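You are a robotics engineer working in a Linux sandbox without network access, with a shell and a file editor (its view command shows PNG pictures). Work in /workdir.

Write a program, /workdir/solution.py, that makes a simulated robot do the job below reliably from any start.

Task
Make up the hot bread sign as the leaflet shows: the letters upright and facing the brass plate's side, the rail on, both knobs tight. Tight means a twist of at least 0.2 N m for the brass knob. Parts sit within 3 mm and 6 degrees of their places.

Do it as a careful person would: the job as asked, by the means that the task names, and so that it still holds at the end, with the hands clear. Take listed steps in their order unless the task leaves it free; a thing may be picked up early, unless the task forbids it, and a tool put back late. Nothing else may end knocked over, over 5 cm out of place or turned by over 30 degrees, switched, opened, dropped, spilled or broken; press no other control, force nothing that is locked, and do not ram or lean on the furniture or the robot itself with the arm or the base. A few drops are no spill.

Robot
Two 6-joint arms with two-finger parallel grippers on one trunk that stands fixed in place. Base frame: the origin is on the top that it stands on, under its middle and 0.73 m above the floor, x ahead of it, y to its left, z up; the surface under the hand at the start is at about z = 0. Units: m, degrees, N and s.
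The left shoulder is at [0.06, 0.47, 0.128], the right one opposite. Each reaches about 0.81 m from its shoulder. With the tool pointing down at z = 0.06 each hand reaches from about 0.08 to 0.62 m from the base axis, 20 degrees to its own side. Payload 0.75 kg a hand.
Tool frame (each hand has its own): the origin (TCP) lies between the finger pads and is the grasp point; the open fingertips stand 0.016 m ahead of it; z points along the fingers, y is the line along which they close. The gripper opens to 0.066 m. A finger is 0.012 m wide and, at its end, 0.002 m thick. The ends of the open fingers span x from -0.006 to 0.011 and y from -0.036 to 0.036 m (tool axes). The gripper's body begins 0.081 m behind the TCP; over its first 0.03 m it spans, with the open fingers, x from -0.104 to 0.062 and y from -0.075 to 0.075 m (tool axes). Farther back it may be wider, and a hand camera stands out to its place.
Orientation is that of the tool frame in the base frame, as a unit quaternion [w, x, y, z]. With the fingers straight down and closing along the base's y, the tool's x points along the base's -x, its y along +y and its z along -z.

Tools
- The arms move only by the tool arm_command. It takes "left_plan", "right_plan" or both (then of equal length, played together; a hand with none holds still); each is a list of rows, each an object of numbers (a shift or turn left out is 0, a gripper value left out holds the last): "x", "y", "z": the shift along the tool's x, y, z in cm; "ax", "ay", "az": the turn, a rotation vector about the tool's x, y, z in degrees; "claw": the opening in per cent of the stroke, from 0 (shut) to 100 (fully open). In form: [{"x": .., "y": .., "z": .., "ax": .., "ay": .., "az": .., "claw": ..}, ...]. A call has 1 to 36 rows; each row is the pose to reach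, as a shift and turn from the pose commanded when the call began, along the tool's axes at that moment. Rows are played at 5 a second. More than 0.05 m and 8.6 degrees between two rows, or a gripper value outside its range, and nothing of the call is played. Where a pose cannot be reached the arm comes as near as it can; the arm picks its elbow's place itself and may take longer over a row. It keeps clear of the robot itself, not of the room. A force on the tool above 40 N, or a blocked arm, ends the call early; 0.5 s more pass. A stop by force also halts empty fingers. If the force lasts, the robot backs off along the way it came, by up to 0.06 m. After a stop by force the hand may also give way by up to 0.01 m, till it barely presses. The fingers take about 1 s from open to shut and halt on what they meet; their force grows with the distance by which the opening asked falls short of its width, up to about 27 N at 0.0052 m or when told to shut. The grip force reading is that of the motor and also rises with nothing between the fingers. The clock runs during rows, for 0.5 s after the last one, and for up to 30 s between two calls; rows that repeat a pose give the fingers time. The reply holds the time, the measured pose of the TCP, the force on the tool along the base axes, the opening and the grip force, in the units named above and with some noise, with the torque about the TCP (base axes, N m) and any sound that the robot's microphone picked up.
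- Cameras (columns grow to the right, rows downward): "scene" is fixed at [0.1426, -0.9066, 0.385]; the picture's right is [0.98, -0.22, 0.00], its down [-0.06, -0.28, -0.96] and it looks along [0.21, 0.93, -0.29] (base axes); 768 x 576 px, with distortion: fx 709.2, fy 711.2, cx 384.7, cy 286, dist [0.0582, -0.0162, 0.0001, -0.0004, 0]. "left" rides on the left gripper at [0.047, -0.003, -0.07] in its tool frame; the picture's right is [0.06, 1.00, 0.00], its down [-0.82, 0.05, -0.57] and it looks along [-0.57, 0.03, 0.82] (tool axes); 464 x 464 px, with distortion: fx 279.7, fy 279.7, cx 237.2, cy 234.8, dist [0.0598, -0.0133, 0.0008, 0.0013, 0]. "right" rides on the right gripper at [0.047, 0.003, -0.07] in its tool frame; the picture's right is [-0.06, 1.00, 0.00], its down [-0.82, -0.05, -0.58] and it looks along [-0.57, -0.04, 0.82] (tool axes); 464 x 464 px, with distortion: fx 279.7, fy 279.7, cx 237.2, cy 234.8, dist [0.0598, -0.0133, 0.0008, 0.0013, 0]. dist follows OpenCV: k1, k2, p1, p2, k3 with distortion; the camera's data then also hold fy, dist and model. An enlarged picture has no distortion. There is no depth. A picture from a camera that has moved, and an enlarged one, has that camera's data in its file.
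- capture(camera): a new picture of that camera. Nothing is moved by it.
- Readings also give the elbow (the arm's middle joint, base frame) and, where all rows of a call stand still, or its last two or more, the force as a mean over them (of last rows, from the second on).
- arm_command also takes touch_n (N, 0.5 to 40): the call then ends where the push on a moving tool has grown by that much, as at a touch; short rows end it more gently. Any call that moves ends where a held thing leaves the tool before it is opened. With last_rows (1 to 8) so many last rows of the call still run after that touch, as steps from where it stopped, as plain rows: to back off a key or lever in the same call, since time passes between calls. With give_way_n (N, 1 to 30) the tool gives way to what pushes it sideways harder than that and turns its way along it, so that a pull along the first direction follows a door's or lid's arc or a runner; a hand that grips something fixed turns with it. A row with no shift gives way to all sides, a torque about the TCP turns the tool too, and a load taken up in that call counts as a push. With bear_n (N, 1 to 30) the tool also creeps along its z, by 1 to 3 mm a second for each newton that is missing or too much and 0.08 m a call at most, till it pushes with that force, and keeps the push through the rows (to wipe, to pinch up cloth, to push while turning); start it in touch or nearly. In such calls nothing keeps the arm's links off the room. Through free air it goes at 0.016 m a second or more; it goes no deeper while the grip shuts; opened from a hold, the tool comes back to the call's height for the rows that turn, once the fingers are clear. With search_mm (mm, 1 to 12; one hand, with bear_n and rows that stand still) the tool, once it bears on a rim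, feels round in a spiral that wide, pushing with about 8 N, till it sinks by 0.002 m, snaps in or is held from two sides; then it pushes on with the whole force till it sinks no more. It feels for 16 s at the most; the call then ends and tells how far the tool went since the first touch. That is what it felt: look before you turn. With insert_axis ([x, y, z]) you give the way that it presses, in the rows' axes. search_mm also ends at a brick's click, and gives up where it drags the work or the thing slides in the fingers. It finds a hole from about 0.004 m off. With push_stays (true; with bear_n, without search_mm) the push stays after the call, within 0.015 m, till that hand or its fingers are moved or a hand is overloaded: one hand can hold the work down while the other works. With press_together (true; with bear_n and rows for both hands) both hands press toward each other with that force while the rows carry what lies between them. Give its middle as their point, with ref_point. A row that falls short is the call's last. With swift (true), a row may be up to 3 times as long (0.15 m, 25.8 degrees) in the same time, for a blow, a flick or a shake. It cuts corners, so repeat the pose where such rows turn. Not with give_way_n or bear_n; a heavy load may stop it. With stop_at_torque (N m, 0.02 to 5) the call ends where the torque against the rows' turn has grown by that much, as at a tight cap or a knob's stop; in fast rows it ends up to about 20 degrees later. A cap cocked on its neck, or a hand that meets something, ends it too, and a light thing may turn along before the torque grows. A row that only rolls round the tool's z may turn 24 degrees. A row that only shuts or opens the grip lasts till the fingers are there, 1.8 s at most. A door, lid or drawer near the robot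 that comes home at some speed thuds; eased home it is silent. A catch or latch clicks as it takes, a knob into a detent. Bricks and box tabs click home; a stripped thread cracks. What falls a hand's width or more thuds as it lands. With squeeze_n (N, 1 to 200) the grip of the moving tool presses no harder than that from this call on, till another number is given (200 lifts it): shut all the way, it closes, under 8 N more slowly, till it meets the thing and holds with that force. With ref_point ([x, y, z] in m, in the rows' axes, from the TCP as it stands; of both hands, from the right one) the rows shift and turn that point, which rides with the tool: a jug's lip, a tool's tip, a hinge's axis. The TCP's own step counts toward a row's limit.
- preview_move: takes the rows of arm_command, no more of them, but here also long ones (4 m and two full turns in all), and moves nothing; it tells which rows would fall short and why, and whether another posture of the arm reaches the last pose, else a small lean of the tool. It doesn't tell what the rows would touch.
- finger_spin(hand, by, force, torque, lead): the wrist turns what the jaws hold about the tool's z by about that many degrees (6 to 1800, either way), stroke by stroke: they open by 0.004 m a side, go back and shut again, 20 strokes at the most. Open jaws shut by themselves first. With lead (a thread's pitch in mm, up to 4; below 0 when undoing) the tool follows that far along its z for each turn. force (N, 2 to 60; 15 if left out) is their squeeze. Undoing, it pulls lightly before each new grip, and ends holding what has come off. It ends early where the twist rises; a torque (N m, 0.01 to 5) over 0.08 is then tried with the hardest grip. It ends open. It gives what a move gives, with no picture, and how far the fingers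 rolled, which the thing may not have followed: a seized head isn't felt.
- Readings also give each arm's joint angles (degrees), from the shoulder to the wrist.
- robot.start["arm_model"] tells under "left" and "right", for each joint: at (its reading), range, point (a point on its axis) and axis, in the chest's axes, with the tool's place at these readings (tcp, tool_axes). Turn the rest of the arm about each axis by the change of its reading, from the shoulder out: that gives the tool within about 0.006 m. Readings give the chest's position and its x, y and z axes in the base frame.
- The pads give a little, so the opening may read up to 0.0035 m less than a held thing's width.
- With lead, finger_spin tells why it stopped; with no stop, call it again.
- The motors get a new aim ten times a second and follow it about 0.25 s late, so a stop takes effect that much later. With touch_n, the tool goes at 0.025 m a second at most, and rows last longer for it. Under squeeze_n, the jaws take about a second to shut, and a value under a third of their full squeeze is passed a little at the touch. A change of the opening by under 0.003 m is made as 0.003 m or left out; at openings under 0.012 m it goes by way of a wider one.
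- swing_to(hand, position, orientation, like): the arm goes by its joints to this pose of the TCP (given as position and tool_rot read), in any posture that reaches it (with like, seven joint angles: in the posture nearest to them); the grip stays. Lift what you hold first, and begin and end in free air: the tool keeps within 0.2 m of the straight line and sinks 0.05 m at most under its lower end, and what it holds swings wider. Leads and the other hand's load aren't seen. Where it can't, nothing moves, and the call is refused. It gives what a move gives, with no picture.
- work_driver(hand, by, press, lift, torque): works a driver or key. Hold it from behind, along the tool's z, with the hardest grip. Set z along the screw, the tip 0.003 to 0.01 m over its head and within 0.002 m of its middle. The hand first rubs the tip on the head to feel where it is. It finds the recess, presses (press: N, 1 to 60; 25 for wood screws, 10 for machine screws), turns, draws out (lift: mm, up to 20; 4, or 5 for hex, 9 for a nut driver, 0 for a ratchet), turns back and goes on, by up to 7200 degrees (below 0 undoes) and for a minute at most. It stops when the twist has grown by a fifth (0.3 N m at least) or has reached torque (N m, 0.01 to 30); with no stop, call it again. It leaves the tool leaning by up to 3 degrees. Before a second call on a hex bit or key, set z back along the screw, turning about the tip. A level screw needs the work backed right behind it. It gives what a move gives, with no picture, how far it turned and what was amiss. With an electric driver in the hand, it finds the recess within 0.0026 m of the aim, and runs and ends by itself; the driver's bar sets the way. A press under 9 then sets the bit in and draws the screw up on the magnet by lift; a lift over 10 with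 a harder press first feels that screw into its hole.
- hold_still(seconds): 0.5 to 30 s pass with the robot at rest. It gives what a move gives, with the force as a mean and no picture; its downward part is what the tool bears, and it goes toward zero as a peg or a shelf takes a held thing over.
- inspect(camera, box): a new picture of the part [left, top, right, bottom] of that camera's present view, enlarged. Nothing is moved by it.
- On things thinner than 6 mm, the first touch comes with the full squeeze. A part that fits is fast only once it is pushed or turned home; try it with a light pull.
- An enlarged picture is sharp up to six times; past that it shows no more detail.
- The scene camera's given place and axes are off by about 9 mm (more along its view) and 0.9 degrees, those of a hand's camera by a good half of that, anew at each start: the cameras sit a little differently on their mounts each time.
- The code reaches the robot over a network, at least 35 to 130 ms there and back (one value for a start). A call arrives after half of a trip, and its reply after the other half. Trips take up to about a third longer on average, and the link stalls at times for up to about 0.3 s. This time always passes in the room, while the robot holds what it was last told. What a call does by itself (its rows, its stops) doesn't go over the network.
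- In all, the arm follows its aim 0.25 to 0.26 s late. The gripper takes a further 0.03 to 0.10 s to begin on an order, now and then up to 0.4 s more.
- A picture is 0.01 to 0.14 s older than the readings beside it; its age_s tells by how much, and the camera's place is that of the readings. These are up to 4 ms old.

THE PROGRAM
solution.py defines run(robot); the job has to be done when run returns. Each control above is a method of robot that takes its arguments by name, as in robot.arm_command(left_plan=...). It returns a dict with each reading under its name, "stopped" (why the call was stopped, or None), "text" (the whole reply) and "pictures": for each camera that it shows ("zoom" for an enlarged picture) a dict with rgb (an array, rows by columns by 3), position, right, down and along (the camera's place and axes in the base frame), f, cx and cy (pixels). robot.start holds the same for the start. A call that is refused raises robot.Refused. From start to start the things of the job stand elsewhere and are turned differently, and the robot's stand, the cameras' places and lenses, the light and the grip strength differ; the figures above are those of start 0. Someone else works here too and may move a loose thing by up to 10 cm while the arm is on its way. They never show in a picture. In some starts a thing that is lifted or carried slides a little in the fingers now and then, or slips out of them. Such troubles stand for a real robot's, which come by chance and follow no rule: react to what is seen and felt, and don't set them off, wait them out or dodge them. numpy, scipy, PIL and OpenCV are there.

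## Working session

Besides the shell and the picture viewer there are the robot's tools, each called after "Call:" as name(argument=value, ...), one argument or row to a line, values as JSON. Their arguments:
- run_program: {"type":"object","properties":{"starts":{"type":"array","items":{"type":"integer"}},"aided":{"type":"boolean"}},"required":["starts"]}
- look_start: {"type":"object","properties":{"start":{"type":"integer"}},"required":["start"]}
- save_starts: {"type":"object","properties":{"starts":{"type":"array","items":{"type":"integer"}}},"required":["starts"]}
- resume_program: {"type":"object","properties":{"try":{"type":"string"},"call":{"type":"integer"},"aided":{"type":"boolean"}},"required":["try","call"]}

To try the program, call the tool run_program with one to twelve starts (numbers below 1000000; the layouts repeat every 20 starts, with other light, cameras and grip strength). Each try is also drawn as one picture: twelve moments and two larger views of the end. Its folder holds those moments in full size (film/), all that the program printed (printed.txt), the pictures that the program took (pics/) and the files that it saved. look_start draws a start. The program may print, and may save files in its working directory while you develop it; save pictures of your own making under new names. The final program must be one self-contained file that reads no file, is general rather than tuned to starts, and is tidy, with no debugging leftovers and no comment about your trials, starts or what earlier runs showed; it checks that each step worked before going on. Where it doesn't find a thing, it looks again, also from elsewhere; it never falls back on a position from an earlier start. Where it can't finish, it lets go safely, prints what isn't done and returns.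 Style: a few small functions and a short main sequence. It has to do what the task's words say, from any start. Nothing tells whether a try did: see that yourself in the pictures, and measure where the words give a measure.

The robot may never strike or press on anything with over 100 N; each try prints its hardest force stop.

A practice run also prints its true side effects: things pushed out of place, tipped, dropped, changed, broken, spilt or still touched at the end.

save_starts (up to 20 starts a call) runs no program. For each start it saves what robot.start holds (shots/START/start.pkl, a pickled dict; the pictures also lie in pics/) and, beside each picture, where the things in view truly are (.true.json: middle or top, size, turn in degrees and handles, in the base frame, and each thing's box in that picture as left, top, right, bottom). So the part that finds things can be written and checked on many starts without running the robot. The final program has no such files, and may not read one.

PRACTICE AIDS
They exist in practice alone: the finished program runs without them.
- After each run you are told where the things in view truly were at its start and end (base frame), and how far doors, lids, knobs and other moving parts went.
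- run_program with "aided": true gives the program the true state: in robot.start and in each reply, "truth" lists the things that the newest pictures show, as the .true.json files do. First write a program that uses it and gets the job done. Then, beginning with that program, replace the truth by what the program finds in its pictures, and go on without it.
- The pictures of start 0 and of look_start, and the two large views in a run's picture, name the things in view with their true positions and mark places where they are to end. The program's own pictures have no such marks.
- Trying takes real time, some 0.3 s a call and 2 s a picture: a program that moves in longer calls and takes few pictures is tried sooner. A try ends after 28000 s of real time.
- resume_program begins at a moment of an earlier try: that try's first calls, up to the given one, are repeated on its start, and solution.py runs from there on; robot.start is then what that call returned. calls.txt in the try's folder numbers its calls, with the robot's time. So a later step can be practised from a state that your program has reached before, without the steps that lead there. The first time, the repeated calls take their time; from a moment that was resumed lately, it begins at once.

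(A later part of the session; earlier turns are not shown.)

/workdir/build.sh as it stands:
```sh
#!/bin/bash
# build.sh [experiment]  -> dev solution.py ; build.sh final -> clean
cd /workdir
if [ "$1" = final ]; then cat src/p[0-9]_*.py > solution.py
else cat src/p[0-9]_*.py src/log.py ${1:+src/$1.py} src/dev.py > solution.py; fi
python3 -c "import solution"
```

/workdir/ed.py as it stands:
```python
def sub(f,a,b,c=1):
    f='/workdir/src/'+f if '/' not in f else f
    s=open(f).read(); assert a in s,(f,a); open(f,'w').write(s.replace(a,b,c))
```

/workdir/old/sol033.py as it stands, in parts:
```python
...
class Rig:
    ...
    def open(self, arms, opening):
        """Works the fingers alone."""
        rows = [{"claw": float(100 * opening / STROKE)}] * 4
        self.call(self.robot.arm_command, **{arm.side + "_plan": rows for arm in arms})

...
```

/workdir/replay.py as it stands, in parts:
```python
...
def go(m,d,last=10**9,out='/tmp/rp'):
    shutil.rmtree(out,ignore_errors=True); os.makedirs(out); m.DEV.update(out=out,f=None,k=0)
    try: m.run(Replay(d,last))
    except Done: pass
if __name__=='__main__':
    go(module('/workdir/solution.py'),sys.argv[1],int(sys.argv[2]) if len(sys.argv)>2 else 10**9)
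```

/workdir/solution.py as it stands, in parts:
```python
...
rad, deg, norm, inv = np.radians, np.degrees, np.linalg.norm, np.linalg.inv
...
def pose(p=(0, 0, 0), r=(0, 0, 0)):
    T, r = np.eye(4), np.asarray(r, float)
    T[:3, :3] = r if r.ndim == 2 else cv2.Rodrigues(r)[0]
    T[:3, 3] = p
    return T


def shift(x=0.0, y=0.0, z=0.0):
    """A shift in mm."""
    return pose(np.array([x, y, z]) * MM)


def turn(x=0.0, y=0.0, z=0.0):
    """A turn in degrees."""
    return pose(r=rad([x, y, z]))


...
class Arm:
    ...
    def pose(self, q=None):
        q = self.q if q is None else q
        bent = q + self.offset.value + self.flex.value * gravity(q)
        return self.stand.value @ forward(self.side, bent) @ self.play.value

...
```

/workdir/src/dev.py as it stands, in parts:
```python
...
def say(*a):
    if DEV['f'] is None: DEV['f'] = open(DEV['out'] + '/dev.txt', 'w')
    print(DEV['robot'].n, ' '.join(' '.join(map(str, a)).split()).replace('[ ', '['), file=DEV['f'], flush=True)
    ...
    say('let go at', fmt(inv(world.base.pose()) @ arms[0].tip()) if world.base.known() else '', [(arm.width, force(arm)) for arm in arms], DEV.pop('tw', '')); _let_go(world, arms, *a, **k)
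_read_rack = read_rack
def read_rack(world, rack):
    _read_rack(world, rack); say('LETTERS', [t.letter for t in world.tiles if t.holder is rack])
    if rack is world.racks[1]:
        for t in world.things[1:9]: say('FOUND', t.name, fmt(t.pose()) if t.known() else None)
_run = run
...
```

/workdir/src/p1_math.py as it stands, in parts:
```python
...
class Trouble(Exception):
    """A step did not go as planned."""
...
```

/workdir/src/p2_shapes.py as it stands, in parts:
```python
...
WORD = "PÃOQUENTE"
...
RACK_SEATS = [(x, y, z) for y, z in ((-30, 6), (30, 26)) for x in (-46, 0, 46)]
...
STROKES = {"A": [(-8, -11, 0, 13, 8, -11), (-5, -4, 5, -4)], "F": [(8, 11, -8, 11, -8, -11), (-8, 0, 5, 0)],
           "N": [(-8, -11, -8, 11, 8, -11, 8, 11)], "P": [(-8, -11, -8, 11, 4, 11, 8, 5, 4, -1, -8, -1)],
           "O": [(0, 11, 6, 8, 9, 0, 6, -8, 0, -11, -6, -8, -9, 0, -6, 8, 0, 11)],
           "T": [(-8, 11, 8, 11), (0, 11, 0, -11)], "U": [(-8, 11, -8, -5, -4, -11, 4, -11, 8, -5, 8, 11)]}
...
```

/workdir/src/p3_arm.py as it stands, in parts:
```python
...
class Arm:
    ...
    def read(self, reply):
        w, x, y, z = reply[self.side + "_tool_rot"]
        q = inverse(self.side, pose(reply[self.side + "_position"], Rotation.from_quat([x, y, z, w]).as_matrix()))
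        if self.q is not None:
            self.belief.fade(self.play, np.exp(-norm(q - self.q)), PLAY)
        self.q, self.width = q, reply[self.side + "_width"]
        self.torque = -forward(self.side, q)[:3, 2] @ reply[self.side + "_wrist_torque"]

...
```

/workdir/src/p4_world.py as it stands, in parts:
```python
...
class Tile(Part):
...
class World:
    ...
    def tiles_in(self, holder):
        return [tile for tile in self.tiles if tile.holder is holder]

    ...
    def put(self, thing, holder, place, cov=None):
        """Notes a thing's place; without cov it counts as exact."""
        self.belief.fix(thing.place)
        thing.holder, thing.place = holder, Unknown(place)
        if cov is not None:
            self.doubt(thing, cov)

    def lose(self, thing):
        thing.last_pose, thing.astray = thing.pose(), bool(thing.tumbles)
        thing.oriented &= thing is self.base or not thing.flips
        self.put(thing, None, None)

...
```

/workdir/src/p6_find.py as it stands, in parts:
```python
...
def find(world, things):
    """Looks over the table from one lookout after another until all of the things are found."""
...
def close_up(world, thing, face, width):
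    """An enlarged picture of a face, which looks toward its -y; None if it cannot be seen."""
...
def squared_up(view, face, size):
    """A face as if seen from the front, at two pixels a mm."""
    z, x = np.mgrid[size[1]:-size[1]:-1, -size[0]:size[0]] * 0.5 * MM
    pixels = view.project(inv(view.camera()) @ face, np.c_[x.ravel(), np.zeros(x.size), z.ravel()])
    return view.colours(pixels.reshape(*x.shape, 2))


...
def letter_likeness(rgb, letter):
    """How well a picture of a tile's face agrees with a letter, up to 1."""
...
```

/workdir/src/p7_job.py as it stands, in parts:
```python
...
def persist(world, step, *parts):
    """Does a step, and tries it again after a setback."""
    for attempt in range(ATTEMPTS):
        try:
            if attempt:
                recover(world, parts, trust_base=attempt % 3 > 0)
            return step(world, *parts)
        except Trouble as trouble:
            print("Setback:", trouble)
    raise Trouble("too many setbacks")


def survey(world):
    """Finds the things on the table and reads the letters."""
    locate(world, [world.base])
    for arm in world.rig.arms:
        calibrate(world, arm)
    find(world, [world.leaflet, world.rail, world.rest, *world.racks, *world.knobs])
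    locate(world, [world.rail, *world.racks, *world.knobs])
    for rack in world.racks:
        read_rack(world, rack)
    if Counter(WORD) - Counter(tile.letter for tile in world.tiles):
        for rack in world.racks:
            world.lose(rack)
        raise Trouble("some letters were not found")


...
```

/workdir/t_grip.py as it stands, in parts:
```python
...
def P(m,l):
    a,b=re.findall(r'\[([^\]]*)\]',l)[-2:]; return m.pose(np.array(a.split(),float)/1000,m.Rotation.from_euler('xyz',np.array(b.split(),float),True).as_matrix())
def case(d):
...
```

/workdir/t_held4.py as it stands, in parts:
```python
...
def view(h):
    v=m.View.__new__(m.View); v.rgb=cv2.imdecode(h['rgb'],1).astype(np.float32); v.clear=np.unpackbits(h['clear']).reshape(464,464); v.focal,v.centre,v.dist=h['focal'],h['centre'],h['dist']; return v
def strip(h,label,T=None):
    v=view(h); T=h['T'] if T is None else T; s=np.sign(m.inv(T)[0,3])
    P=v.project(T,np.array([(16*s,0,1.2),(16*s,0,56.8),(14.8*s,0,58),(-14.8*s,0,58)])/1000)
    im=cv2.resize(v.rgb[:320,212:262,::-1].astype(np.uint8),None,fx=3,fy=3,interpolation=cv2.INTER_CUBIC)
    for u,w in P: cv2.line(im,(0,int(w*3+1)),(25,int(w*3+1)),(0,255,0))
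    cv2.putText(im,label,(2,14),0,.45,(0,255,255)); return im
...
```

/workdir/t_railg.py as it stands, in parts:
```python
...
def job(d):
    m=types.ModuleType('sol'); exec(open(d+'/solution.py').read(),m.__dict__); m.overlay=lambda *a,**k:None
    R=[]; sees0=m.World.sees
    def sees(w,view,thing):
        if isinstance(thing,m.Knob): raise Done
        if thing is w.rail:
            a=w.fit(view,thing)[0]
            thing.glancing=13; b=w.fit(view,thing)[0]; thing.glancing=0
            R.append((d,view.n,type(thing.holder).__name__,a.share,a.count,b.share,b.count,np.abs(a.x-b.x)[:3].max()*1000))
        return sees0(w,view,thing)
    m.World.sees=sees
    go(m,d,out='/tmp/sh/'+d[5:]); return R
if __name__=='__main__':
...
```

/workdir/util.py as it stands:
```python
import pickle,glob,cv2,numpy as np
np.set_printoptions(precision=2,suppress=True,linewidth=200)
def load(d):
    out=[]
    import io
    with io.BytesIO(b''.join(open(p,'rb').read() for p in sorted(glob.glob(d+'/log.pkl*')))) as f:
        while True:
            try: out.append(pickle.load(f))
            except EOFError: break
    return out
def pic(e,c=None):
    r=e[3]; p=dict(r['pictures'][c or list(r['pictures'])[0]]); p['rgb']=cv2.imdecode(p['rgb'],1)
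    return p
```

```bash
cd /workdir && grep -n "LETTERS" -B9 runs/050_start405/dev.txt | cut -c1-220 | head -70; sed -n 98,282p src/p2_shapes.py
```

```text
42-86 recognise letter rack 2 True 0.93/501 0.90/520 [361.5 -360.1 -0. ] [-0. 0. -88.3]
43-91 l sees rail 0.55/191 0.55/191 d[1.8 -0.4 0.1] [-0.1 -0.4 -0.5] -> [423. 10.7 0. ] [0. -0. 85.1]
44-95 l sees tile 1.00/67 d[-0. -0. 0.] [0. 0. -0.] -> [-46. -30. 6.] [0. 0. 0.]
45-95 l sees tile 1.00/71 d[0. -0. 0.] [-0. 0. 0.] -> [0. -30. 6.] [0. 0. 0.]
46-95 l sees tile 0.85/67 1.00/67 d[0.7 0. -0.1] [0.1 -0.3 0. ] -> [46.6 -30. 6. ] [0.1 -0.3 0. ]
47-95 l sees tile 0.87/64 d[-0. -0.1 0.1] [0. 0. 0.] -> [-46. 30. 26.] [0. 0. 0.]
48-95 l sees tile 0.94/71 d[0. 0. -0.] [-0. -0. -0.] -> [0. 30. 26.] [0. 0. 0.]
49-95 l sees tile 0.93/64 d[0. -0. 0.] [-0. -0. -0.] -> [46. 30. 26.] [0. 0. 0.]
50-95 l sees letter rack 0.93/64 d[0. -0. 0.] [-0. -0. -0.] -> [347.9 341.7 0.1] [0. 0. -86.9]
51:96 LETTERS ['E', 'Q', 'A', 'T', 'N', 'F']
52-101 r sees tile 1.00/67 d[-0. -0. 0.] [-0. 0. -0.] -> [-46. -30. 6.] [0. 0. 0.]
53-101 r sees tile 1.00/75 d[-0. -0. -0.] [0. 0. 0.] -> [0. -30. 6.] [0. 0. 0.]
54-101 r sees tile 0.92/67 d[0. -0.1 0.1] [-0. -0. 0.] -> [46. -30. 6.] [0. 0. 0.]
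55-101 r sees tile 0.88/64 d[0. 0. 0.] [0. 0. -0.] -> [-46. 30. 26.] [0. 0. 0.]
56-101 r sees tile 0.79/71 0.94/71 d[-0. 0. -0.] [-0. -0. 0.] -> [0. 30. 26.] [0. 0. 0.]
57-101 r sees tile 0.73/64 0.94/67 d[0.4 0.6 -0.1] [7.8 -1.5 -0.1] -> [46.4 30.6 26. ] [7.9 -1.5 -0.1]
58-101 r sees letter rack 0.73/64 0.94/67 d[0.4 0.6 -0.1] [7.8 -1.5 -0.1] -> [361.3 -359.9 0. ] [-0. -0. -88.3]
59:102 LETTERS ['U', 'P', 'R', 'O', 'E', 'A']
--
72-118 l sees base 0.94/498 d[0.6 0.3 0.6] [0.1 -0.2 0.2] -> [309. -29.3 -0.1] [-0. -0. -88.7]
73-121 l sees base 0.93/353 d[0.4 -0.7 -0. ] [-0. -0.1 0.1] -> [309. -29.3 -0.1] [0. -0. -88.7]
74-126 r sees base 0.95/483 d[-0.1 -0. 0. ] [0. 0.1 0. ] -> [309. -29.3 -0.1] [0. -0. -88.7]
75-129 r sees base 0.93/490 d[-0.2 -0.5 -0. ] [-0. 0. -0.] -> [308.9 -29.3 -0.1] [0. -0. -88.7]
76-132 r sees base 0.86/299 d[0. -0.5 -0. ] [-0. -0. -0.] -> [308.9 -29.3 -0.1] [0. -0. -88.7]
77-137 recognise letter rack 1 True 0.89/489 [348. 340. 0.] [0. 0. 94.3]
78-140 recognise letter rack 2 True 0.89/489 0.98/521 [348.6 341.2 -0. ] [0. 0. -87.1]
79-145 recognise letter rack 1 True 0.87/499 [356. -360. 0.] [0. 0. 94.3]
80-148 recognise letter rack 2 True 0.87/499 0.80/513 [360.4 -358.9 -0. ] [0. 0. -88.2]
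81:148 LETTERS ['E', 'Q', 'A', 'T', 'N', 'F']
82:148 LETTERS ['U', 'P', 'R', 'O', 'E', 'A']
--
95-162 l sees base 0.95/503 d[0.3 0. 0.4] [0. -0.1 0.1] -> [308.9 -29.3 -0.1] [-0. -0. -88.7]
96-165 l sees base 0.93/351 d[0.1 -0.3 0.1] [-0. -0.1 0.1] -> [308.9 -29.3 -0.1] [-0. -0. -88.7]
97-170 r sees base 0.96/486 d[-0.4 0.3 -0.1] [0.1 0.1 0. ] -> [308.9 -29.3 -0.2] [0. -0. -88.7]
98-173 r sees base 0.95/496 d[-0. -0.4 -0. ] [-0. -0. -0.1] -> [308.9 -29.3 -0.2] [0. -0. -88.7]
99-176 r sees base 0.88/296 d[-0.1 -0.2 -0. ] [-0. 0. -0.] -> [308.9 -29.3 -0.2] [0. -0. -88.7]
100-181 recognise letter rack 1 True 0.90/490 [348. 340. 0.] [0. 0. 94.3]
101-184 recognise letter rack 2 True 0.90/490 0.99/521 [348.5 341.4 -0. ] [0. 0. -87.1]
102-189 recognise letter rack 1 True 0.83/500 [356. -360. 0.] [0. 0. 94.3]
103-192 recognise letter rack 2 True 0.83/500 0.80/520 [360.7 -359.2 -0. ] [0. 0. -88.2]
104:192 LETTERS ['E', 'Q', 'A', 'T', 'N', 'F']
105:192 LETTERS ['U', 'P', 'R', 'O', 'E', 'A']
--
118-211 l sees base 0.94/504 d[0.2 0. 0.4] [0.1 -0.1 0. ] -> [308.8 -29. -0. ] [-0. -0. -88.6]
119-214 l sees base 0.93/349 d[-0.1 -0.1 -0.1] [0. -0.1 0. ] -> [308.7 -28.9 -0. ] [0. -0. -88.6]
120-219 r sees base 0.95/483 d[-0.3 0.3 0.1] [0. 0.1 0. ] -> [308.8 -29. -0. ] [0. -0. -88.6]
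121-222 r sees base 0.94/493 d[0.3 -0.2 -0.1] [-0. -0. -0.1] -> [308.6 -29. -0. ] [0. -0. -88.6]
122-225 r sees base 0.88/297 d[0.3 -0.1 -0.1] [0. -0. -0.] -> [308.6 -29.1 -0. ] [0. -0. -88.6]
123-230 recognise letter rack 1 True 0.88/490 [348. 344. 0.] [0. 0. 94.3]
124-233 recognise letter rack 2 True 0.88/490 0.97/521 [348.9 341.6 -0. ] [0. 0. -87.1]
125-238 recognise letter rack 1 True 0.83/500 [356. -360. 0.] [0. 0. 94.3]
126-241 recognise letter rack 2 True 0.83/500 0.77/520 [360.8 -358.9 -0. ] [0. 0. -88.2]
127:241 LETTERS ['E', 'Q', 'A', 'T', 'N', 'F']
128:241 LETTERS ['U', 'P', 'R', 'O', 'E', 'A']
--
141-255 l sees base 0.95/501 d[0.3 0.2 0.3] [0.1 -0.1 0. ] -> [308.7 -29. -0.1] [0. -0. -88.6]
142-258 l sees base 0.93/350 d[0. 0.1 -0.1] [0. -0. 0.1] -> [308.7 -29. -0.1] [0. -0. -88.6]
143-263 r sees base 0.96/485 d[-0. 0.2 0.1] [0. 0.1 0. ] -> [308.7 -29. -0.1] [0. -0. -88.6]
144-266 r sees base 0.94/490 d[0.3 0. 0.1] [0. -0. -0.1] -> [308.6 -29.1 -0.1] [0. -0. -88.6]
145-269 r sees base 0.88/298 d[-0.1 -0.1 0.1] [0. -0. -0.1] -> [308.6 -29.1 -0.1] [0. -0. -88.6]
146-274 recognise letter rack 1 True 0.87/489 [348. 340. 0.] [0. 0. 94.3]
147-277 recognise letter rack 2 True 0.87/489 0.97/521 [348.8 341.5 -0. ] [0. 0. -87.1]
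148-282 recognise letter rack 1 True 0.83/500 [356. -360. 0.] [0. 0. 94.3]
149-285 recognise letter rack 2 True 0.83/500 0.77/520 [360.9 -358.9 -0. ] [0. 0. -88.2]
150:285 LETTERS ['E', 'Q', 'A', 'T', 'N', 'F']
151:285 LETTERS ['U', 'P', 'R', 'O', 'E', 'A']
--
164-299 l sees base 0.96/506 d[0.1 0.4 0.3] [0.1 -0.1 0. ] -> [308.7 -29. -0.1] [0. -0. -88.7]
165-302 l sees base 0.93/353 d[0. 0.4 -0.1] [0.1 -0. 0. ] -> [308.7 -29. -0.1] [0. -0. -88.6]
166-307 r sees base 0.96/485 d[-0.2 0.5 0.2] [0.1 0.1 0. ] -> [308.7 -29. -0.1] [0. -0. -88.6]
BASE = Shape([(box((-212, 212), (-38, 38), (1.4, BASE_TOP)), WOOD)]
             + [(rings(s * POST_X, (7, BASE_TOP), (7, POST_SHOULDER)), BRASS) for s in (-1, 1)]
             + [(rings(s * POST_X, (2.95, POST_SHOULDER), (2.95, 95.3), (1.9, POST_TIP), count=12), BRASS)
                for s in (-1, 1)],
             [mark(oblong(x, 0, BASE_TOP, 16.3, 4.3), (0, 0, 1), DARK) for x in SLOT_X])
RACK = Shape([(box((-74, 74), (-60, 0), (0, 16)), WOOD), (box((-74, 74), (0, 60), (0, 36)), WOOD)])
RACK.edges = RACK.edges[np.abs(RACK.edges[:, 1]) > MM]
TILE_CORNERS = (box((-16, 16), (-2.8, 2.8), (1.2, 56.8)) + box((-14.8, 14.8), (-4, 4), (1.2, 56.8))
                + box((-14.8, 14.8), (-2.8, 2.8), (0, 58)))
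TILE = Shape([(TILE_CORNERS, IVORY)], step=(2.2, 0.8, 2.2))
# Between the fingers a tile's top lies in shade, and the line where that begins shows how the tile is tipped.
CREASES = [edge((15.05 * s, -2.6, 57.75), (15.05 * s, 2.6, 57.75), (-s, 0, 1), ((s, 0, 0), (0, 0, 0)), PAPER, 0.5)
           for s in (-1, 1)]
HELD_TILE = Shape([(TILE_CORNERS, IVORY)], CREASES, step=(2.2, 0.8, 2.2))
HELD_TILE.edges[HELD_TILE.edges[:, 2] > 57.9 * MM, TONE] = DARK[:3] + PAPER[:3]
RAIL = Shape([(box((-208, 208), (-13, 13), (0, 16)), WOOD)],
             [mark(rings(s * POST_X, (3.6, 8 + 8 * up), count=16), (0, 0, up), HOLE)
              for s, up in product((-1, 1), repeat=2)], step=4)
REST = Shape([(box((-130, 130), (-35, 35), (0, 6)), WOOD)]
             + [(box((110 * s, 124 * s), (-35, 35), (5, REST_TOP)), WOOD) for s in (-1, 1)])
KNOB = Shape([(rings(0, (8, 0), (8, 9)), BRASS),
              (rings(0, (12.6, 8), (12.6, 19.7), (8, 23.8), (4.5, 25.3), (1, 25.8)), BRASS)],
             [mark(rings(0, (12.05, 20.1)), (0, 0, 1), DARK, 1.7, rim=True),
              mark(rings(0, (3.6, 0)), (0, 0, -1), DARK)], step=1.7)
SHEET = turn(x=60.5)
LEAFLET = Shape([([*apply(SHEET, oblong(0, 151, 0, 210, 151)), (-200, 150, 0), (200, 150, 0)], PAPER)],
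                [mark(apply(SHEET, oblong(101 * k - 151.5, y, 0, 48.5, 64)), SHEET[:3, 2], PAPER, step=12)
                 for k, y in product(range(4), (74, 206))], step=12)
FIXTURES = Shape([(rings(0, (50, 0), (50, 45), (34, 105), count=12), DARK),
                  (rings(0, (22, 90), count=8) + rings(-130, (22, 500), count=8), DARK)]
                 + [(np.add(rings(60, (r, 0), (r, z), count=12), (0, y, 0)), DARK)
                    for y in (-470, 470) for r, z in ((104, 14), (60, 170))], step=15)
PALM_PARTS = [box((-30, 30), (-75, 75), (-112, -75)), box((-35, 35), (-38, 38), (-230, -75)),
              box((-108, 0), (-24, 24), (-142, -93)), box((0, 63), (-12, 12), (-92, -66))]
PALM = np.vstack(PALM_PARTS) * MM


def finger_edges(width):
    out = []
    for s in (-1, 1):
        near, far, root, tip, back = ((x, s * (width / MM / 2 + y), z) for x, y, z in (
            (8.68, -0.16, 16), (-1.24, -0.16, 16), (-20.08, 5.11, -35), (8.9, 1.21, 16), (15.91, 17.34, -20)))
        lines = (near, far, (0, -s, 0), 1.2), (far, root, (0, -s, 0), 2.5), (tip, back, (1, 0, 0), 2)
        out += [edge(a, b, outward, np.zeros((2, 3)), BLACK, step) for a, b, outward, step in lines]
    return np.vstack(out)


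def finger_corners(width, s):
    corners = np.array([(9, 0, 16), (-1.5, 0, 16), (9, 1.5, 16), (16.5, 18, -21), (16, 3.5, -21), (21, 22, -30),
                        (21, 4.5, -30), (-22, 5.5, -40), (-22, 25, -40), (21, 25, -50), (21, 6, -50),
                        (-32, 8, -70), (-32, 30, -70), (15, 8, -70), (15, 30, -70)]) * MM
    return (corners + (0, width / 2, 0)) * (1, s, 1)


@lru_cache(maxsize=None)
def hand_shape(width):
    fingers = [finger_corners(width, s) / MM for s in (-1, 1)]
    return Shape([(corners, DARK) for corners in fingers + PALM_PARTS], step=8)


# ---------------------------------------------------------------- pictures

# The share of the edge samples in view that lie on an edge, their count, how far the correction x has moved
# them and how sure it is.
Fit = namedtuple("Fit", "share count moved x information")
ROUGH = 0.6 * MM
NO_FIT = Fit(0.0, 0, 0.0, np.zeros(6), np.zeros((6, 6)))


def evidence(fit, chance=0.3):
    return (fit.share - chance) * fit.count


def merit(fit):
    """The farther a fit lies from what was expected, the better it has to be."""
    return fit.share - min(0.2, 20 * fit.moved)


class View:
    """One picture of a hand camera."""

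    def __init__(self, picture):
        self.rgb = picture["rgb"].astype(np.float32)
        self.focal = np.array([picture["f"], picture.get("fy", picture["f"])])
        self.centre = np.array([picture["cx"], picture["cy"]])
        self.dist = picture.get("dist", np.zeros(5))
        axes = np.array([picture["right"], picture["down"], picture["along"]]).T
        self.reading = pose(picture["position"], Rotation.from_matrix(axes).as_matrix())
        self.clear = np.ones(self.rgb.shape[:2], np.uint8)

    def project(self, T, points):
        P = apply(T, points)
        x, y = (P[:, :2] / np.maximum(P[:, 2:], 1e-4)).T
        r = np.minimum(x * x + y * y, 2.0)
        k1, k2, p1, p2, k3 = self.dist
        g = 1 + r * (k1 + r * (k2 + r * k3)) + 2 * (p1 * y.clip(-2, 2) + p2 * x.clip(-2, 2))
        return (np.c_[x * g + p2 * r, y * g + p1 * r] * self.focal + self.centre).clip(-9000, 9000)

    def blank(self, image, T, corners):
        """Zeroes the pixels that a convex body covers, with a margin."""
        ahead = corners[apply(T, corners)[:, 2] > 0.005]
        if len(ahead):
            outline = cv2.convexHull(self.project(T, ahead).astype(np.int32))
            cv2.fillConvexPoly(image, outline, 0)
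            cv2.polylines(image, [outline], True, 0, 6)

    def shows(self, pixels):
        last = np.array(self.clear.shape[::-1]) - 1
        u, v = pixels.clip(0, last).round().astype(int).T
        return (pixels > 3).all(1) & (pixels < last - 3).all(1) & (self.clear[v, u] > 0)

    def colours(self, pixels):
        return cv2.remap(self.rgb, pixels.astype(np.float32), None, cv2.INTER_LINEAR, borderMode=cv2.BORDER_REPLICATE)

    def tints(self):
        """Hue and saturation of each pixel, with the marble top as white."""
        logs = np.log(cv2.GaussianBlur(self.rgb, (0, 0), 1) + 6)
        near = logs[:len(logs) // 3].reshape(-1, 3)
        red, green, blue = np.moveaxis(logs - np.median(near[near[:, 1] >= np.median(near[:, 1])], 0), 2, 0)
        return deg(np.arctan2(green - blue, red - green)), np.hypot(green - blue, red - green) + 1e-6

    def match(self, T, edges, reach):
        """For each edge sample: the best edge pixel across it, the direction across, and how clear it is."""
        pixels = self.project(T, edges[:, POINT])
        along, out = (self.project(T, edges[:, POINT] + 1e-4 * edges[:, k]) - pixels for k in (TANGENT, OUTWARD))
        along /= norm(along, axis=1, keepdims=True) + 1e-12
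        across = along[:, ::-1] * (-1, 1)
        across[(across * out).sum(1) < 0] *= -1
        steps = np.arange(-reach - 2, reach + 2.1, 0.5)
        line = pixels[:, None] + steps[:, None] * across[:, None]
        rgb = sum(self.colours(line + k * along[:, None]) for k in (-1, 0, 1)) / 3
        v = rgb @ edges[:, TONE].reshape(-1, 2, 3).transpose(0, 2, 1)
        rise = (v[:, 3:-1] + v[:, 4:] - v[:, 1:-3] - v[:, :-4]).max(2) / 3
        before, at, after = rise[:, :-2], rise[:, 1:-1], rise[:, 2:]
        strength = np.minimum(at / (rgb[:, 3:-3].mean(2) + 12), 0.25) * ((at >= before) & (at > after))
        best = np.arange(len(edges)), (strength * np.exp(-0.5 * (steps[3:-3] / reach) ** 2)).argmax(1)
        fine = 0.25 * (after - before)[best] / np.maximum((2 * at - before - after)[best], 1e-6)
        offset = steps[3:-3][best[1]] + fine.clip(-0.5, 0.5)
        return pixels + offset[:, None] * across, across, ((strength[best] - 0.02) / 0.06).clip(0, 1)

    def fit(self, edges, prior, cov, x, reaches):
        """Pulls the pose twist(x) @ prior onto the picture."""
        stiffness = inv(cov)
        for reach in reaches:
            seen = edges[self.shows(self.project(twist(x) @ prior, edges[:, POINT]))]
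            if len(seen) < 10:
                return NO_FIT
            hits, across, clarity = self.match(twist(x) @ prior, seen, reach)

            def gaps(y):
                return ((self.project(twist(y) @ prior, seen[:, POINT]) - hits) * across).sum(1)

            r, step = gaps(x), np.zeros(6)
            J = np.array([(gaps(x + d) - r) / 1e-5 for d in np.eye(6) * 1e-5]).T
            for softness in (1, 0.5, 0.3, 0.25):
                weight = 0.5 * clarity / (1 + ((r + J @ step) / max(softness * reach, 1.0)) ** 2) ** 2
                information = (J.T * weight) @ J
                step = -np.linalg.solve(information + stiffness, J.T @ (weight * r) + stiffness @ x)
            x = x + step
        expected = apply(prior, seen[:, POINT])
        found = clarity * (np.abs(r + J @ step) < np.maximum(1.2, ROUGH * self.focal[0] / expected[:, 2]))
        crosswise = np.abs(seen[:, TANGENT][:, 0]) < 0.7
        share = min(found.mean(), found[crosswise].mean() + 0.25 if crosswise.sum() > 9 else 1)
        moved = norm(apply(twist(x), expected) - expected, axis=1).mean()
        return Fit(share - 0.002 * x @ stiffness @ x, len(seen), moved, x, information)

    def search(self, outline, prior, cov, scatter):
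        """Fits an outline, a function of the pose, from as many guesses as their scatter calls for."""
        edges = outline(prior)
        pixels = self.project(prior, edges[:, POINT])
        seen = self.shows(pixels)
        if seen.sum() < 10:
            return NO_FIT
        guesses = np.random.default_rng(0).normal(size=(120, 6)) @ np.linalg.cholesky(scatter).T
        guesses[0] = 0
        blur = np.mean([norm(self.project(twist(x) @ prior, edges[seen, POINT]) - pixels[seen], axis=1)
                        for x in guesses[1:9]])

        def trial(x, reaches, stride=1 + seen.sum() // 200):
            return self.fit(outline(twist(x) @ prior)[::stride], prior, cov, x, reaches)

        best = max((trial(x, (10, 6, 3) if blur > 3 else (5, 3)) for x in guesses[:1 + int(blur**2 / 4)]), key=evidence)
        for reach in (32, 20, 12) if blur > 6 else ():
            best = max(best, trial(best.x, (reach, reach, 10, 6, 3)), key=evidence)
        return trial(best.x, (4, 3, 2), stride=1)
```

```bash
cd /workdir && cat > t_let.py <<'E'
import glob,re,os,sys,types,numpy as np,cv2
src=''.join(open(f).read() for f in sorted(glob.glob('src/p[0-9]_*.py')))
m=types.ModuleType('s'); exec(src,m.__dict__)
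R=[]
for d in sorted(glob.glob('runs/0[345]*')):
    if not os.path.exists(d+'/dev.txt'): continue
    t=open(d+'/dev.txt').read()
    for n,l in re.findall(r'(\d+) LETTERS (.*)',t)[:2]:
        for f in sorted(glob.glob(f'{d}/p{int(n):03d}_*_38.png')):
            rgb=cv2.imread(f)[...,::-1].astype(np.float32)
            s=sorted(((m.letter_likeness(rgb,k),k) for k in m.STROKES),reverse=True)
            R.append((s[0][0],s[0][0]-s[1][0],s[0][1],s[1][1],f))
    head=t[:t.find('FOUND')]
    for line in head.split('\n'):
        if 'sees tile' in line:
            a=re.findall(r'\[([^\]]*)\]',line)[-1].split()
            if abs(float(a[0]))>2: print(d,line[:150])
print(len(R))
for k in m.STROKES:
    A=np.array([r[:2] for r in R if r[2]==k]); print(k,len(A),np.percentile(A[:,0],(0,5,50,100)).round(2),np.percentile(A[:,1],(0,5,50)).round(3))
for r in sorted(R)[:8]: print(r)
for r in sorted(R,key=lambda r:r[1])[:8]: print(r)
E
export OMP_NUM_THREADS=1 OPENBLAS_NUM_THREADS=1; python3 t_let.py
```

```text
runs/050_start405 101 r sees tile 0.73/64 0.94/67 d[0.4 0.6 -0.1] [7.8 -1.5 -0.1] -> [46.4 30.6 26. ] [7.9 -1.5 -0.1]
runs/050_start418 93 l sees tile 0.69/64 0.94/67 d[0.3 0.8 -0.1] [9.1 0.9 0.1] -> [-45.7 30.8 26. ] [9.1 0.9 0.1]
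852
A 72 [0.83 0.95 0.95 0.96] [0.052 0.147 0.151]
F 71 [0.94 0.95 0.96 0.97] [0.111 0.114 0.122]
N 71 [0.95 0.95 0.96 0.97] [0.32  0.323 0.333]
P 71 [0.91 0.92 0.94 0.96] [0.085 0.089 0.099]
O 71 [0.9  0.9  0.91 0.93] [0.09  0.091 0.094]
T 71 [0.91 0.95 0.96 0.97] [0.456 0.485 0.524]
U 71 [0.94 0.95 0.96 0.97] [0.263 0.268 0.273]
Ã 70 [0.91 0.92 0.93 0.93] [0.082 0.084 0.091]
E 142 [0.89 0.92 0.95 0.98] [0.124 0.132 0.143]
Q 71 [0.87 0.88 0.9  0.93] [0.075 0.078 0.085]
R 71 [0.91 0.92 0.94 0.96] [0.093 0.097 0.104]
(np.float32(0.8291945), np.float32(0.052039266), 'A', 'Ã', 'runs/050_start405/p102_14_38.png')
(np.float32(0.8675147), np.float32(0.08299023), 'Q', 'O', 'runs/037_start195/p091_04_38.png')
(np.float32(0.86965686), np.float32(0.07853085), 'Q', 'O', 'runs/038_start215/p098_04_38.png')
(np.float32(0.8728137), np.float32(0.086698115), 'Q', 'O', 'runs/036_start195/p091_04_38.png')
(np.float32(0.87801826), np.float32(0.08362174), 'Q', 'O', 'runs/050_start415/p090_04_38.png')
(np.float32(0.87935984), np.float32(0.08229029), 'Q', 'O', 'runs/036_start187/p269_11_38.png')
(np.float32(0.8806091), np.float32(0.09186679), 'Q', 'O', 'runs/037_start164/p100_05_38.png')
(np.float32(0.8820136), np.float32(0.08733082), 'Q', 'O', 'runs/038_start219/p099_05_38.png')
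(np.float32(0.8291945), np.float32(0.052039266), 'A', 'Ã', 'runs/050_start405/p102_14_38.png')
(np.float32(0.9163658), np.float32(0.07486844), 'Q', 'O', 'runs/046_start152/p147_04_38.png')
(np.float32(0.9076349), np.float32(0.07510036), 'Q', 'O', 'runs/036_start190/p106_11_38.png')
(np.float32(0.90757596), np.float32(0.07766861), 'Q', 'O', 'runs/037_start188/p118_11_38.png')
(np.float32(0.90822715), np.float32(0.07781577), 'Q', 'O', 'runs/050_start411/p111_11_38.png')
(np.float32(0.9172623), np.float32(0.077955544), 'Q', 'O', 'runs/050_start418/p094_04_38.png')
(np.float32(0.9103915), np.float32(0.078092396), 'Q', 'O', 'runs/036_start188/p142_11_38.png')
(np.float32(0.86965686), np.float32(0.07853085), 'Q', 'O', 'runs/038_start215/p098_04_38.png')
```

```bash
cd /workdir && cat > t_lean.py <<'E'
import glob,re,os
for d in sorted(glob.glob('runs/0[345]*')):
    if not os.path.exists(d+'/dev.txt'): continue
    for line in open(d+'/dev.txt'):
        if 'sees tile' in line:
            g=re.findall(r'\[([^\]]*)\]',line); p=[float(x) for x in g[-2].split()]; a=[float(x) for x in g[-1].split()]; da=[float(x) for x in g[-3].split()]
            if abs(abs(p[1])-30)<4 and min(abs(p[2]-6),abs(p[2]-26))<3 and min(abs(abs(p[0])-46),abs(p[0]))<4 and abs(da[0])>2: print(d[5:],line[:150].strip())
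E
python3 t_lean.py; grep -n "\-45.7 30.8\|-45\.. 30\.. 26" runs/050_start418/dev.txt | cut -c1-170 | head -20
```

```text
037_start190 183 r sees tile 0.34/66 0.99/68 d[-0.4 0.7 0. ] [10.7 -0.6 -0.3] -> [-0.4 -29.2 6. ] [10.7 -0.6 -0.2]
037_start195 168 r sees tile 0.22/66 1.00/68 d[-0.2 0.9 0. ] [10.6 0.2 0.3] -> [-0.2 -29.1 6.1] [10.6 0.1 0.3]
045_start266 400 l sees tile 0.56/73 0.75/65 d[0.4 -0.4 -0. ] [-7.3 -3.4 0.4] -> [-45.6 -30.4 6. ] [-7.3 -3.4 0.4]
045_start266 527 l sees tile 0.46/67 0.84/66 d[0.2 0.2 -0.4] [7.5 2.8 0.3] -> [-45.5 -30.3 5.6] [-0. -0.9 0.4]
050_start405 101 r sees tile 0.73/64 0.94/67 d[0.4 0.6 -0.1] [7.8 -1.5 -0.1] -> [46.4 30.6 26. ] [7.9 -1.5 -0.1]
050_start418 93 l sees tile 0.69/64 0.94/67 d[0.3 0.8 -0.1] [9.1 0.9 0.1] -> [-45.7 30.8 26. ] [9.1 0.9 0.1]
050_start418 256 l sees tile 0.52/73 1.00/73 d[-0.3 -0.5 -0.4] [-9. -1. 0.2] -> [-46. 30.3 25.4] [0.1 -0. 0.1]
38:93 l sees tile 0.69/64 0.94/67 d[0.3 0.8 -0.1] [9.1 0.9 0.1] -> [-45.7 30.8 26. ] [9.1 0.9 0.1]
155:222 r sees tile 0.98/59 d[0.1 -0. -0. ] [-0.1 0. -0.2] -> [-45.9 30.1 26. ] [0.3 0.2 0.5]
```

```bash
cd /workdir && python3 - <<'E'
import cv2,numpy as np
a=cv2.imread('runs/050_start405/f101.jpg'); b=cv2.imread('runs/050_start418/f093.jpg')
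print(a.shape)
cv2.imwrite('pics/m.png',np.hstack([cv2.resize(x[280:680,260:660],None,fx=2,fy=2,interpolation=cv2.INTER_CUBIC) for x in (a,b)]))
E
```

```text
(928, 928, 3)
```

View /workdir/pics/m.png

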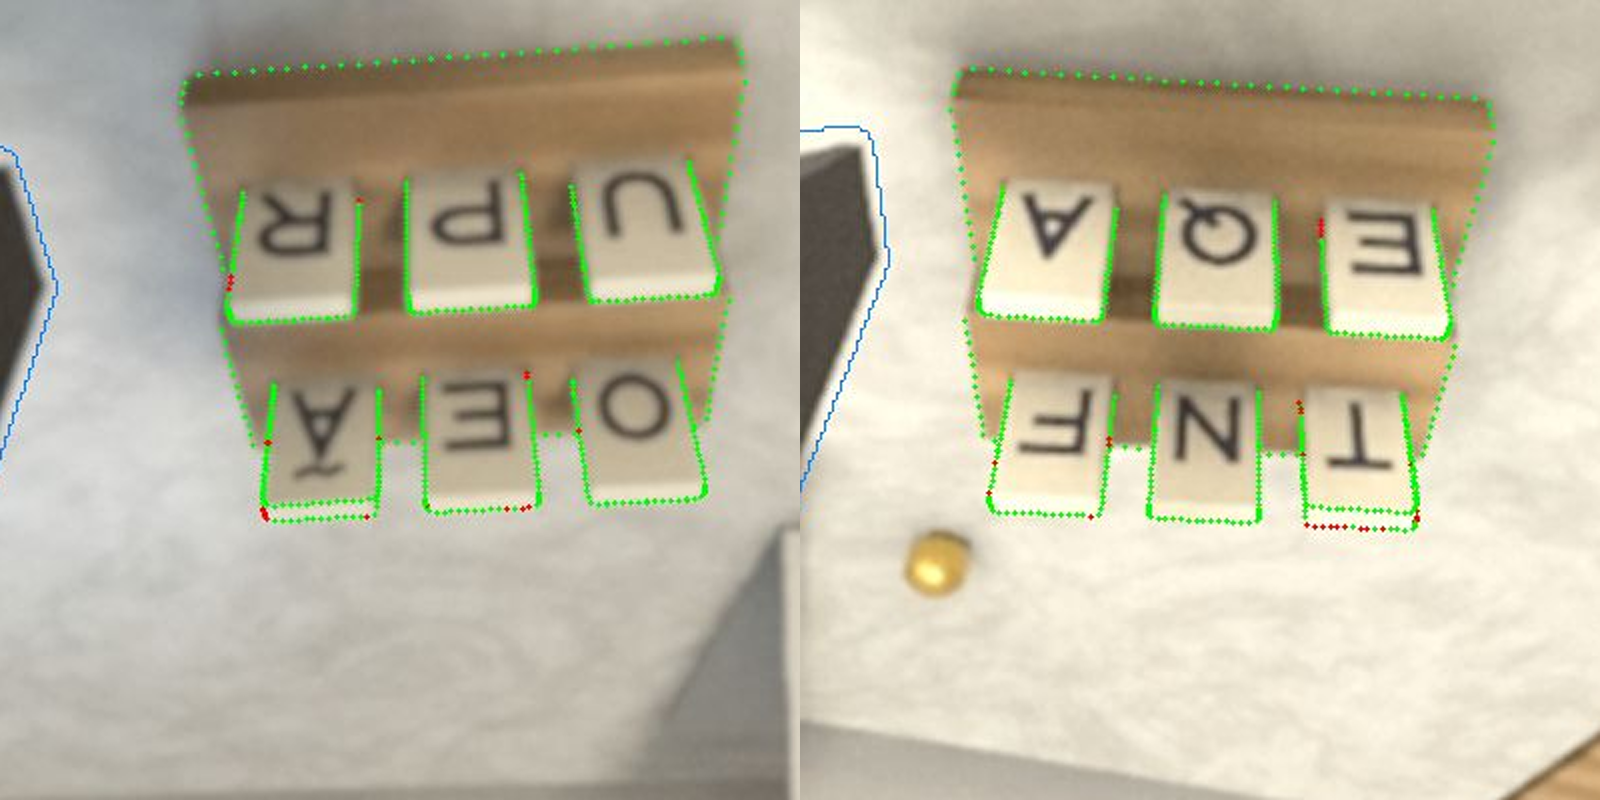

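```bash
cd /workdir && cat > t_read.py <<'E'
import sys,re,glob,os,types,pickle
from replay import *
from multiprocessing import Pool
def job(d):
    m=types.ModuleType('sol'); exec(open(d+'/solution.py').read(),m.__dict__); m.overlay=lambda *a,**k:None
    R=[]; rl=m.read_letter
    def read_letter(view,tile):
        seat=min(m.RACK_SEATS,key=lambda s:m.norm(np.array(s)*.001-tile.place.value[:3,3]))
        S={}
        for lean in (0,10,-10):
            rgb=m._squared(view,tile.holder.pose()@m.shift(*seat)@m.turn(x=lean)@tile.face,tile.face_size)
            for k in m.STROKES: S[lean,k]=float(m.letter_likeness(rgb,k))
        r=rl(view,tile); R.append((d,view.n,r,S))
        if len(R)==12: raise Done
        return r
    m.read_letter=read_letter
    try: go(m,d,400,out='/tmp/sh/'+d[5:])
    except Exception as e: print(d,repr(e))
    return R
if __name__=='__main__':
    D=[d for d in sorted(glob.glob('runs/0[345]*')) if os.path.exists(d+'/dev.txt') and 'LETTERS' in open(d+'/dev.txt').read()]
    with Pool(2) as P: R=sum(P.map(job,D,1),[])
    pickle.dump(R,open('/tmp/read.pkl','wb')); print(len(R))
    out=[]
    for d,n,r,S in R:
        best=max(S,key=S.get); second=max((k for k in S if k[1]!=best[1]),key=S.get)
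        out.append((round(S[best]-S[second],3),d,n,r,best,round(S[best],2),second))
        if best!=(0,r): print('DIFF',out[-1])
    for o in sorted(out)[:10]: print(o)
E
export OMP_NUM_THREADS=1 OPENBLAS_NUM_THREADS=1; time timeout 570 python3 t_read.py 2>&1 | tail -40
```

```text
real	9m30.020s
user	0m0.126s
sys	0m0.029s
```

```bash
cd /workdir && pkill -f t_read.py; export OMP_NUM_THREADS=1 OPENBLAS_NUM_THREADS=1; time python3 -c "
import t_read
R=t_read.job('runs/050_start405')
for d,n,r,S in R:
    best=max(S,key=S.get); second=max((k for k in S if k[1]!=best[1]),key=S.get); print(n,r,best,round(S[best],2),second,round(S[second],2))
"; sed -i "s#runs/0\[345\]\*#runs/0[45][0-9]*#" t_read.py; ls -d runs/0[45]*/dev.txt | wc -l
```

```text
96 E (0, 'E') 0.97 (0, 'F') 0.82
96 Q (0, 'Q') 0.91 (0, 'O') 0.83
96 A (0, 'A') 0.96 (0, 'Ã') 0.81
96 T (0, 'T') 0.97 (-10, 'F') 0.51
96 N (0, 'N') 0.96 (0, 'R') 0.63
96 F (0, 'F') 0.96 (0, 'P') 0.84
102 U (0, 'U') 0.97 (-10, 'O') 0.74
102 P (0, 'P') 0.95 (0, 'F') 0.85
102 R (0, 'R') 0.95 (0, 'P') 0.85
102 O (-10, 'O') 0.92 (-10, 'Q') 0.83
102 E (0, 'E') 0.96 (0, 'F') 0.82
102 A (0, 'Ã') 0.92 (0, 'A') 0.84
42
real	0m22.190s
user	0m21.875s
sys	0m0.138s
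```

```bash
cd /workdir && export OMP_NUM_THREADS=1 OPENBLAS_NUM_THREADS=1; (python3 t_read.py > /tmp/read.out 2>&1 &) ; python3 - <<'E'
from ed import sub
s=open('src/p6_find.py').read()
i=s.index('def read_letter(')
s=s[:i]+'''def read_letter(view, seat):
    """The letter on a tile that stands or leans in its seat; None where it is unclear."""
    faces = [squared_up(view, seat @ turn(x=lean) @ Tile.face, Tile.face_size) for lean in (0, 10, -10)]
    likeness, letter = max((letter_likeness(rgb, letter), letter) for rgb, letter in product(faces, STROKES))
    return letter if likeness > 0.75 else None


def read_racks(world):
    """Reads the tiles in the racks, from other sides too until the word is complete."""
    for aside, rack in product((0, 25, -25), world.racks):
        view = close_up(world, rack, rack.pose() @ shift(z=52) @ turn(z=aside), 150)
        for tile, seat in zip(world.tiles_in(rack), RACK_SEATS) if view else ():
            world.put(tile, rack, shift(*seat))
            tile.letter = read_letter(view, tile.pose()) or tile.letter
        if not Counter(WORD) - Counter(tile.letter for tile in world.tiles):
            return
    for rack in world.racks:
        world.lose(rack)
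    raise Trouble("some letters were not found")
'''
open('src/p6_find.py','w').write(s)
sub('p7_job.py','''    for rack in world.racks:
        read_rack(world, rack)
    if Counter(WORD) - Counter(tile.letter for tile in world.tiles):
        for rack in world.racks:
            world.lose(rack)
        raise Trouble("some letters were not found")
''','''    read_racks(world)
''')
sub('dev.py','''_read_rack = read_rack
def read_rack(world, rack):
    _read_rack(world, rack); say('LETTERS', [t.letter for t in world.tiles if t.holder is rack])
    if rack is world.racks[1]:
        for t''','''_read_racks = read_racks
def read_racks(world):
    try: _read_racks(world)
    finally:
        say('LETTERS', [t.letter for t in world.tiles])
        for t''')
E
./build.sh; grep -n "TROUBLE" -B14 -A12 runs/050_start410/dev.txt | cut -c1-200
```

```text
381-548 l sees base 0.95/425 d[0.1 0.1 0. ] [0. 0. -0.] -> [208.9 91.7 0.1] [-0. -0. 85.3]
382-548 l sees tile 0.88/67 d[0. 0. 0.1] [0.1 0. -0.1] -> [1. -0.6 51.1] [179.9 2.4 0.1]
383-551 settle 3 [array([-0.05, -0.43, -0.01])]
384-552 PUSH [(array([-0.46, -1.14, 6.27]), [0.2, 1.0, 29.4])]
385-554 PUSH [(array([-0.18, -0.28, 3.77]), [3.1, 0.0, 22.6])]
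386-554 let go at [154.8 -0.3 17.8] [-0. -0. 0.1] [(0.0078, [3.1, 0.0, 22.6])]
387-560 l sees base 0.92/395 d[-0.8 -0.6 0.4] [0. 0.1 0.1] -> [209.1 91.6 0.1] [-0. -0. 85.4]
388-560 SIDE tile 90 True ['0.98/64']
389-560 MEET rail [407.3 62.5 13. ] [90. 0. 85.5] {'left': ('[15. 10.5 8. ] [90. 0. -0.]', array([-58., 5., 1., -30., 48., 135.])), 'right': ('[-18. 0. 18.5] [180. 0. 180.]', array([61., 0., 7., 29., 
390-563 l sees rail 0.96/152 d[0.2 0.6 -2.3] [0.1 -0.3 0. ] -> [406.6 62.7 13. ] [90. -0. 85.4]
391-565 l sees rail 1.00/140 d[-0.4 -0.5 0.3] [0. -0.2 -0. ] -> [406.7 62.5 13. ] [90. 0. 85.3]
392-568 settle 3 [array([0.13, -0.78, -0.79])]
393-572 l sees rail 0.60/97 0.96/128 d[1.3 -9.6 1.2] [-0.1 0.3 4.1] -> [-13.4 -6.8 20.1] [-90.1 4.1 -0.3]
394-580 r MISSES rail 0.56/156 0.53/156 -> [-13.4 -6.8 20.1] [-90.1 4.1 -0.3]
395:580 TROUBLE the rail is no longer where it was
396-587 settle 0 [array([0.93, -1.17, 0.13])]
397-588 l sees base 1.00/43 d[-0.4 -0.4 0.4] [-0.1 0. -0.1] -> [209.4 91.5 0.1] [-0. -0. 85.4]
398-588 l sees rail 0.61/128 0.69/129 d[0.1 0.3 -0.2] [1. 0.1 -0.1] -> [-13.4 -7. 19.8] [-89.1 4. -0.3]
399-589 settle 1 [array([0.29, -0.32, -0.37])]
400-590 l sees base 1.00/11 d[-0. -0.2 0.1] [-0. -0. -0.] -> [209.5 91.5 0.1] [-0. -0. 85.4]
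401-590 l sees rail 0.90/128 d[-0. 0.2 -0.1] [0.5 0. -0. ] -> [-13.4 -7.1 19.6] [-88.6 3.9 -0.4]
402-593 settle 3 [array([-0.57, 1.01, 0.09])]
403-594 PUSH [(array([0.26, -0.3 , -0.03]), [0.3, -1.5, 6.4])]
404-594 let go at [-24.6 110.8 10.6] [90. -0.1 0.1] [(0.0146, [0.3, -1.5, 6.4])]
405-597 l sees rail 0.94/140 d[-0.5 0.7 -7. ] [0. 0.3 -0. ] -> [91.6 75.7 13. ] [90. 0. 85.6]
406-601 l sees base 0.91/630 d[-0.4 0.2 -0.4] [0.1 0.1 -0. ] -> [210.1 91.5 0.1] [-0. -0. 85.4]
407-601 SIDE base 90 True ['0.91/631']
408-601 MEET rail [91.6 75.7 13. ] [90. 0. 85.6] {'left': ('[15. 10.5 8. ] [90. 0. -0.]', array([-58., 5., 1., -30., 48., 135.])), 'right': ('[-18. 0. 18.5] [180. 0. 180.]', array([61., 0., 7., 29., 4
409-604 l sees rail 1.00/144 d[-0.4 0.2 -0.8] [0.1 -0.1 -0. ] -> [91.4 75.5 13.1] [90. 0. 85.6]
410-606 l sees rail 0.96/140 d[0. 0.3 -0.3] [-0. 0. 0.] -> [91.3 75.5 13.1] [90. -0. 85.6]
411-607 settle 1 [array([0.35, -0.76, -0.65])]
412-610 REPLY {'stopped': 'stopped in row 5 (left hand): the held thing left the tool; the commanded pose is now the measured one', 'stopped in row 5 (left hand)': 'the held thing left the tool; the c
413:611 TROUBLE the arm fell short: stopped in row 5 (left hand): the held thing left the tool; the commanded pose is now the measured one
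414-611 let go at [-28.4 148.2 115.5] [89.8 0.2 0.4] [(0.0, [-0.1, 5.2, -4.3])]
415-617 recognise rail 1 True 0.98/187 [120. 84. 0.] [0. 0. 82.4]
416-620 recognise rail 2 True 0.98/187 0.68/194 [117.3 79.9 0. ] [0. -0. 83.5]
417-623 l sees rail 0.81/187 0.81/187 d[-0. -0.1 0. ] [-0. 0. -0.1] -> [117.4 79.9 0. ] [0. 0. 83.4]
418-627 l sees base 0.92/652 d[-0.2 0.6 -0.3] [0.1 0.1 0. ] -> [210. 91.5 0. ] [-0. -0. 85.4]
419-627 SIDE base 90 True ['0.92/650']
420-627 MEET rail [117.4 79.9 16. ] [-180. 0. 83.4] {'left': ('[15. -0. -2.5] [0. 0. -0.]', array([-51., 9., 28., -127., 51., 50.])), 'right': ('[-18. 0. 18.5] [180. 0. -0.]', array([45., 10., 26., 12
421-630 l sees rail 0.73/162 0.68/162 d[0.6 0.1 -0.1] [-0. 0.1 -0. ] -> [117.4 80. 16. ] [-180. -0. 83.4]
422-632 l sees rail 0.82/158 0.82/158 d[0.1 -0.3 -0.2] [-0. 0. -0.] -> [117.3 80.1 16.1] [-180. -0. 83.4]
423-633 settle 1 [array([-0.13, -0.16, 0.1 ])]
424-637 l sees rail 0.96/108 d[-0. 0.1 -0.3] [-0. -0.2 0. ] -> [-15. 0.1 1.8] [-0. -0.2 0. ]
425-645 r sees rail 0.72/148 0.76/148 d[-0.9 0.1 -0.2] [-0. 0. 0.3] -> [-15.2 0.1 1.8] [-0.1 -0.3 0. ]
```

```bash
cd /workdir && python3 - <<'E'
from ed import sub
sub('p7_job.py','''    except Trouble as trouble:
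        print(f"Not done: {', '.join(to_do)} ({trouble}).")''','''    except Exception as trouble:  # Whatever has gone wrong, the hands must be freed.
        print(f"Not done: {', '.join(to_do)} ({trouble}).")''')
E
./build.sh; for i in $(seq 110); do pgrep -f t_read.py >/dev/null || break; sleep 5; done; cat /tmp/read.out | cut -c1-150 | tail -50
```

```text
diverged at 47
Setback: the left camera does not see the base
diverged at 44
444
DIFF (0.096, 'runs/049_start402', 121, 'O', (-10, 'O'), 0.92, (-10, 'Q'))
DIFF (0.094, 'runs/050_start405', 102, 'O', (-10, 'O'), 0.92, (-10, 'Q'))
DIFF (0.085, 'runs/050_start405', 102, 'A', (0, 'Ã'), 0.92, (0, 'A'))
DIFF (0.333, 'runs/050_start409', 94, 'N', (-10, 'N'), 0.96, (0, 'R'))
DIFF (0.094, 'runs/050_start409', 100, 'O', (-10, 'O'), 0.93, (-10, 'Q'))
(0.078, 'runs/050_start411', 111, 'Q', (0, 'Q'), 0.91, (0, 'O'))
(0.078, 'runs/050_start418', 94, 'Q', (0, 'Q'), 0.92, (0, 'O'))
(0.079, 'runs/049_start402', 115, 'Q', (0, 'Q'), 0.93, (0, 'O'))
(0.08, 'runs/049_start228', 134, 'Q', (0, 'Q'), 0.91, (0, 'O'))
(0.08, 'runs/050_start410', 104, 'Q', (0, 'Q'), 0.9, (0, 'O'))
(0.08, 'runs/050_start417', 101, 'Q', (0, 'Q'), 0.91, (0, 'O'))
(0.081, 'runs/046_start286', 92, 'Q', (0, 'Q'), 0.9, (0, 'O'))
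(0.081, 'runs/049_start152', 140, 'Q', (0, 'Q'), 0.92, (0, 'O'))
(0.081, 'runs/049_start304', 98, 'Q', (0, 'Q'), 0.89, (0, 'O'))
(0.081, 'runs/050_start408', 131, 'Q', (0, 'Q'), 0.91, (0, 'O'))
```

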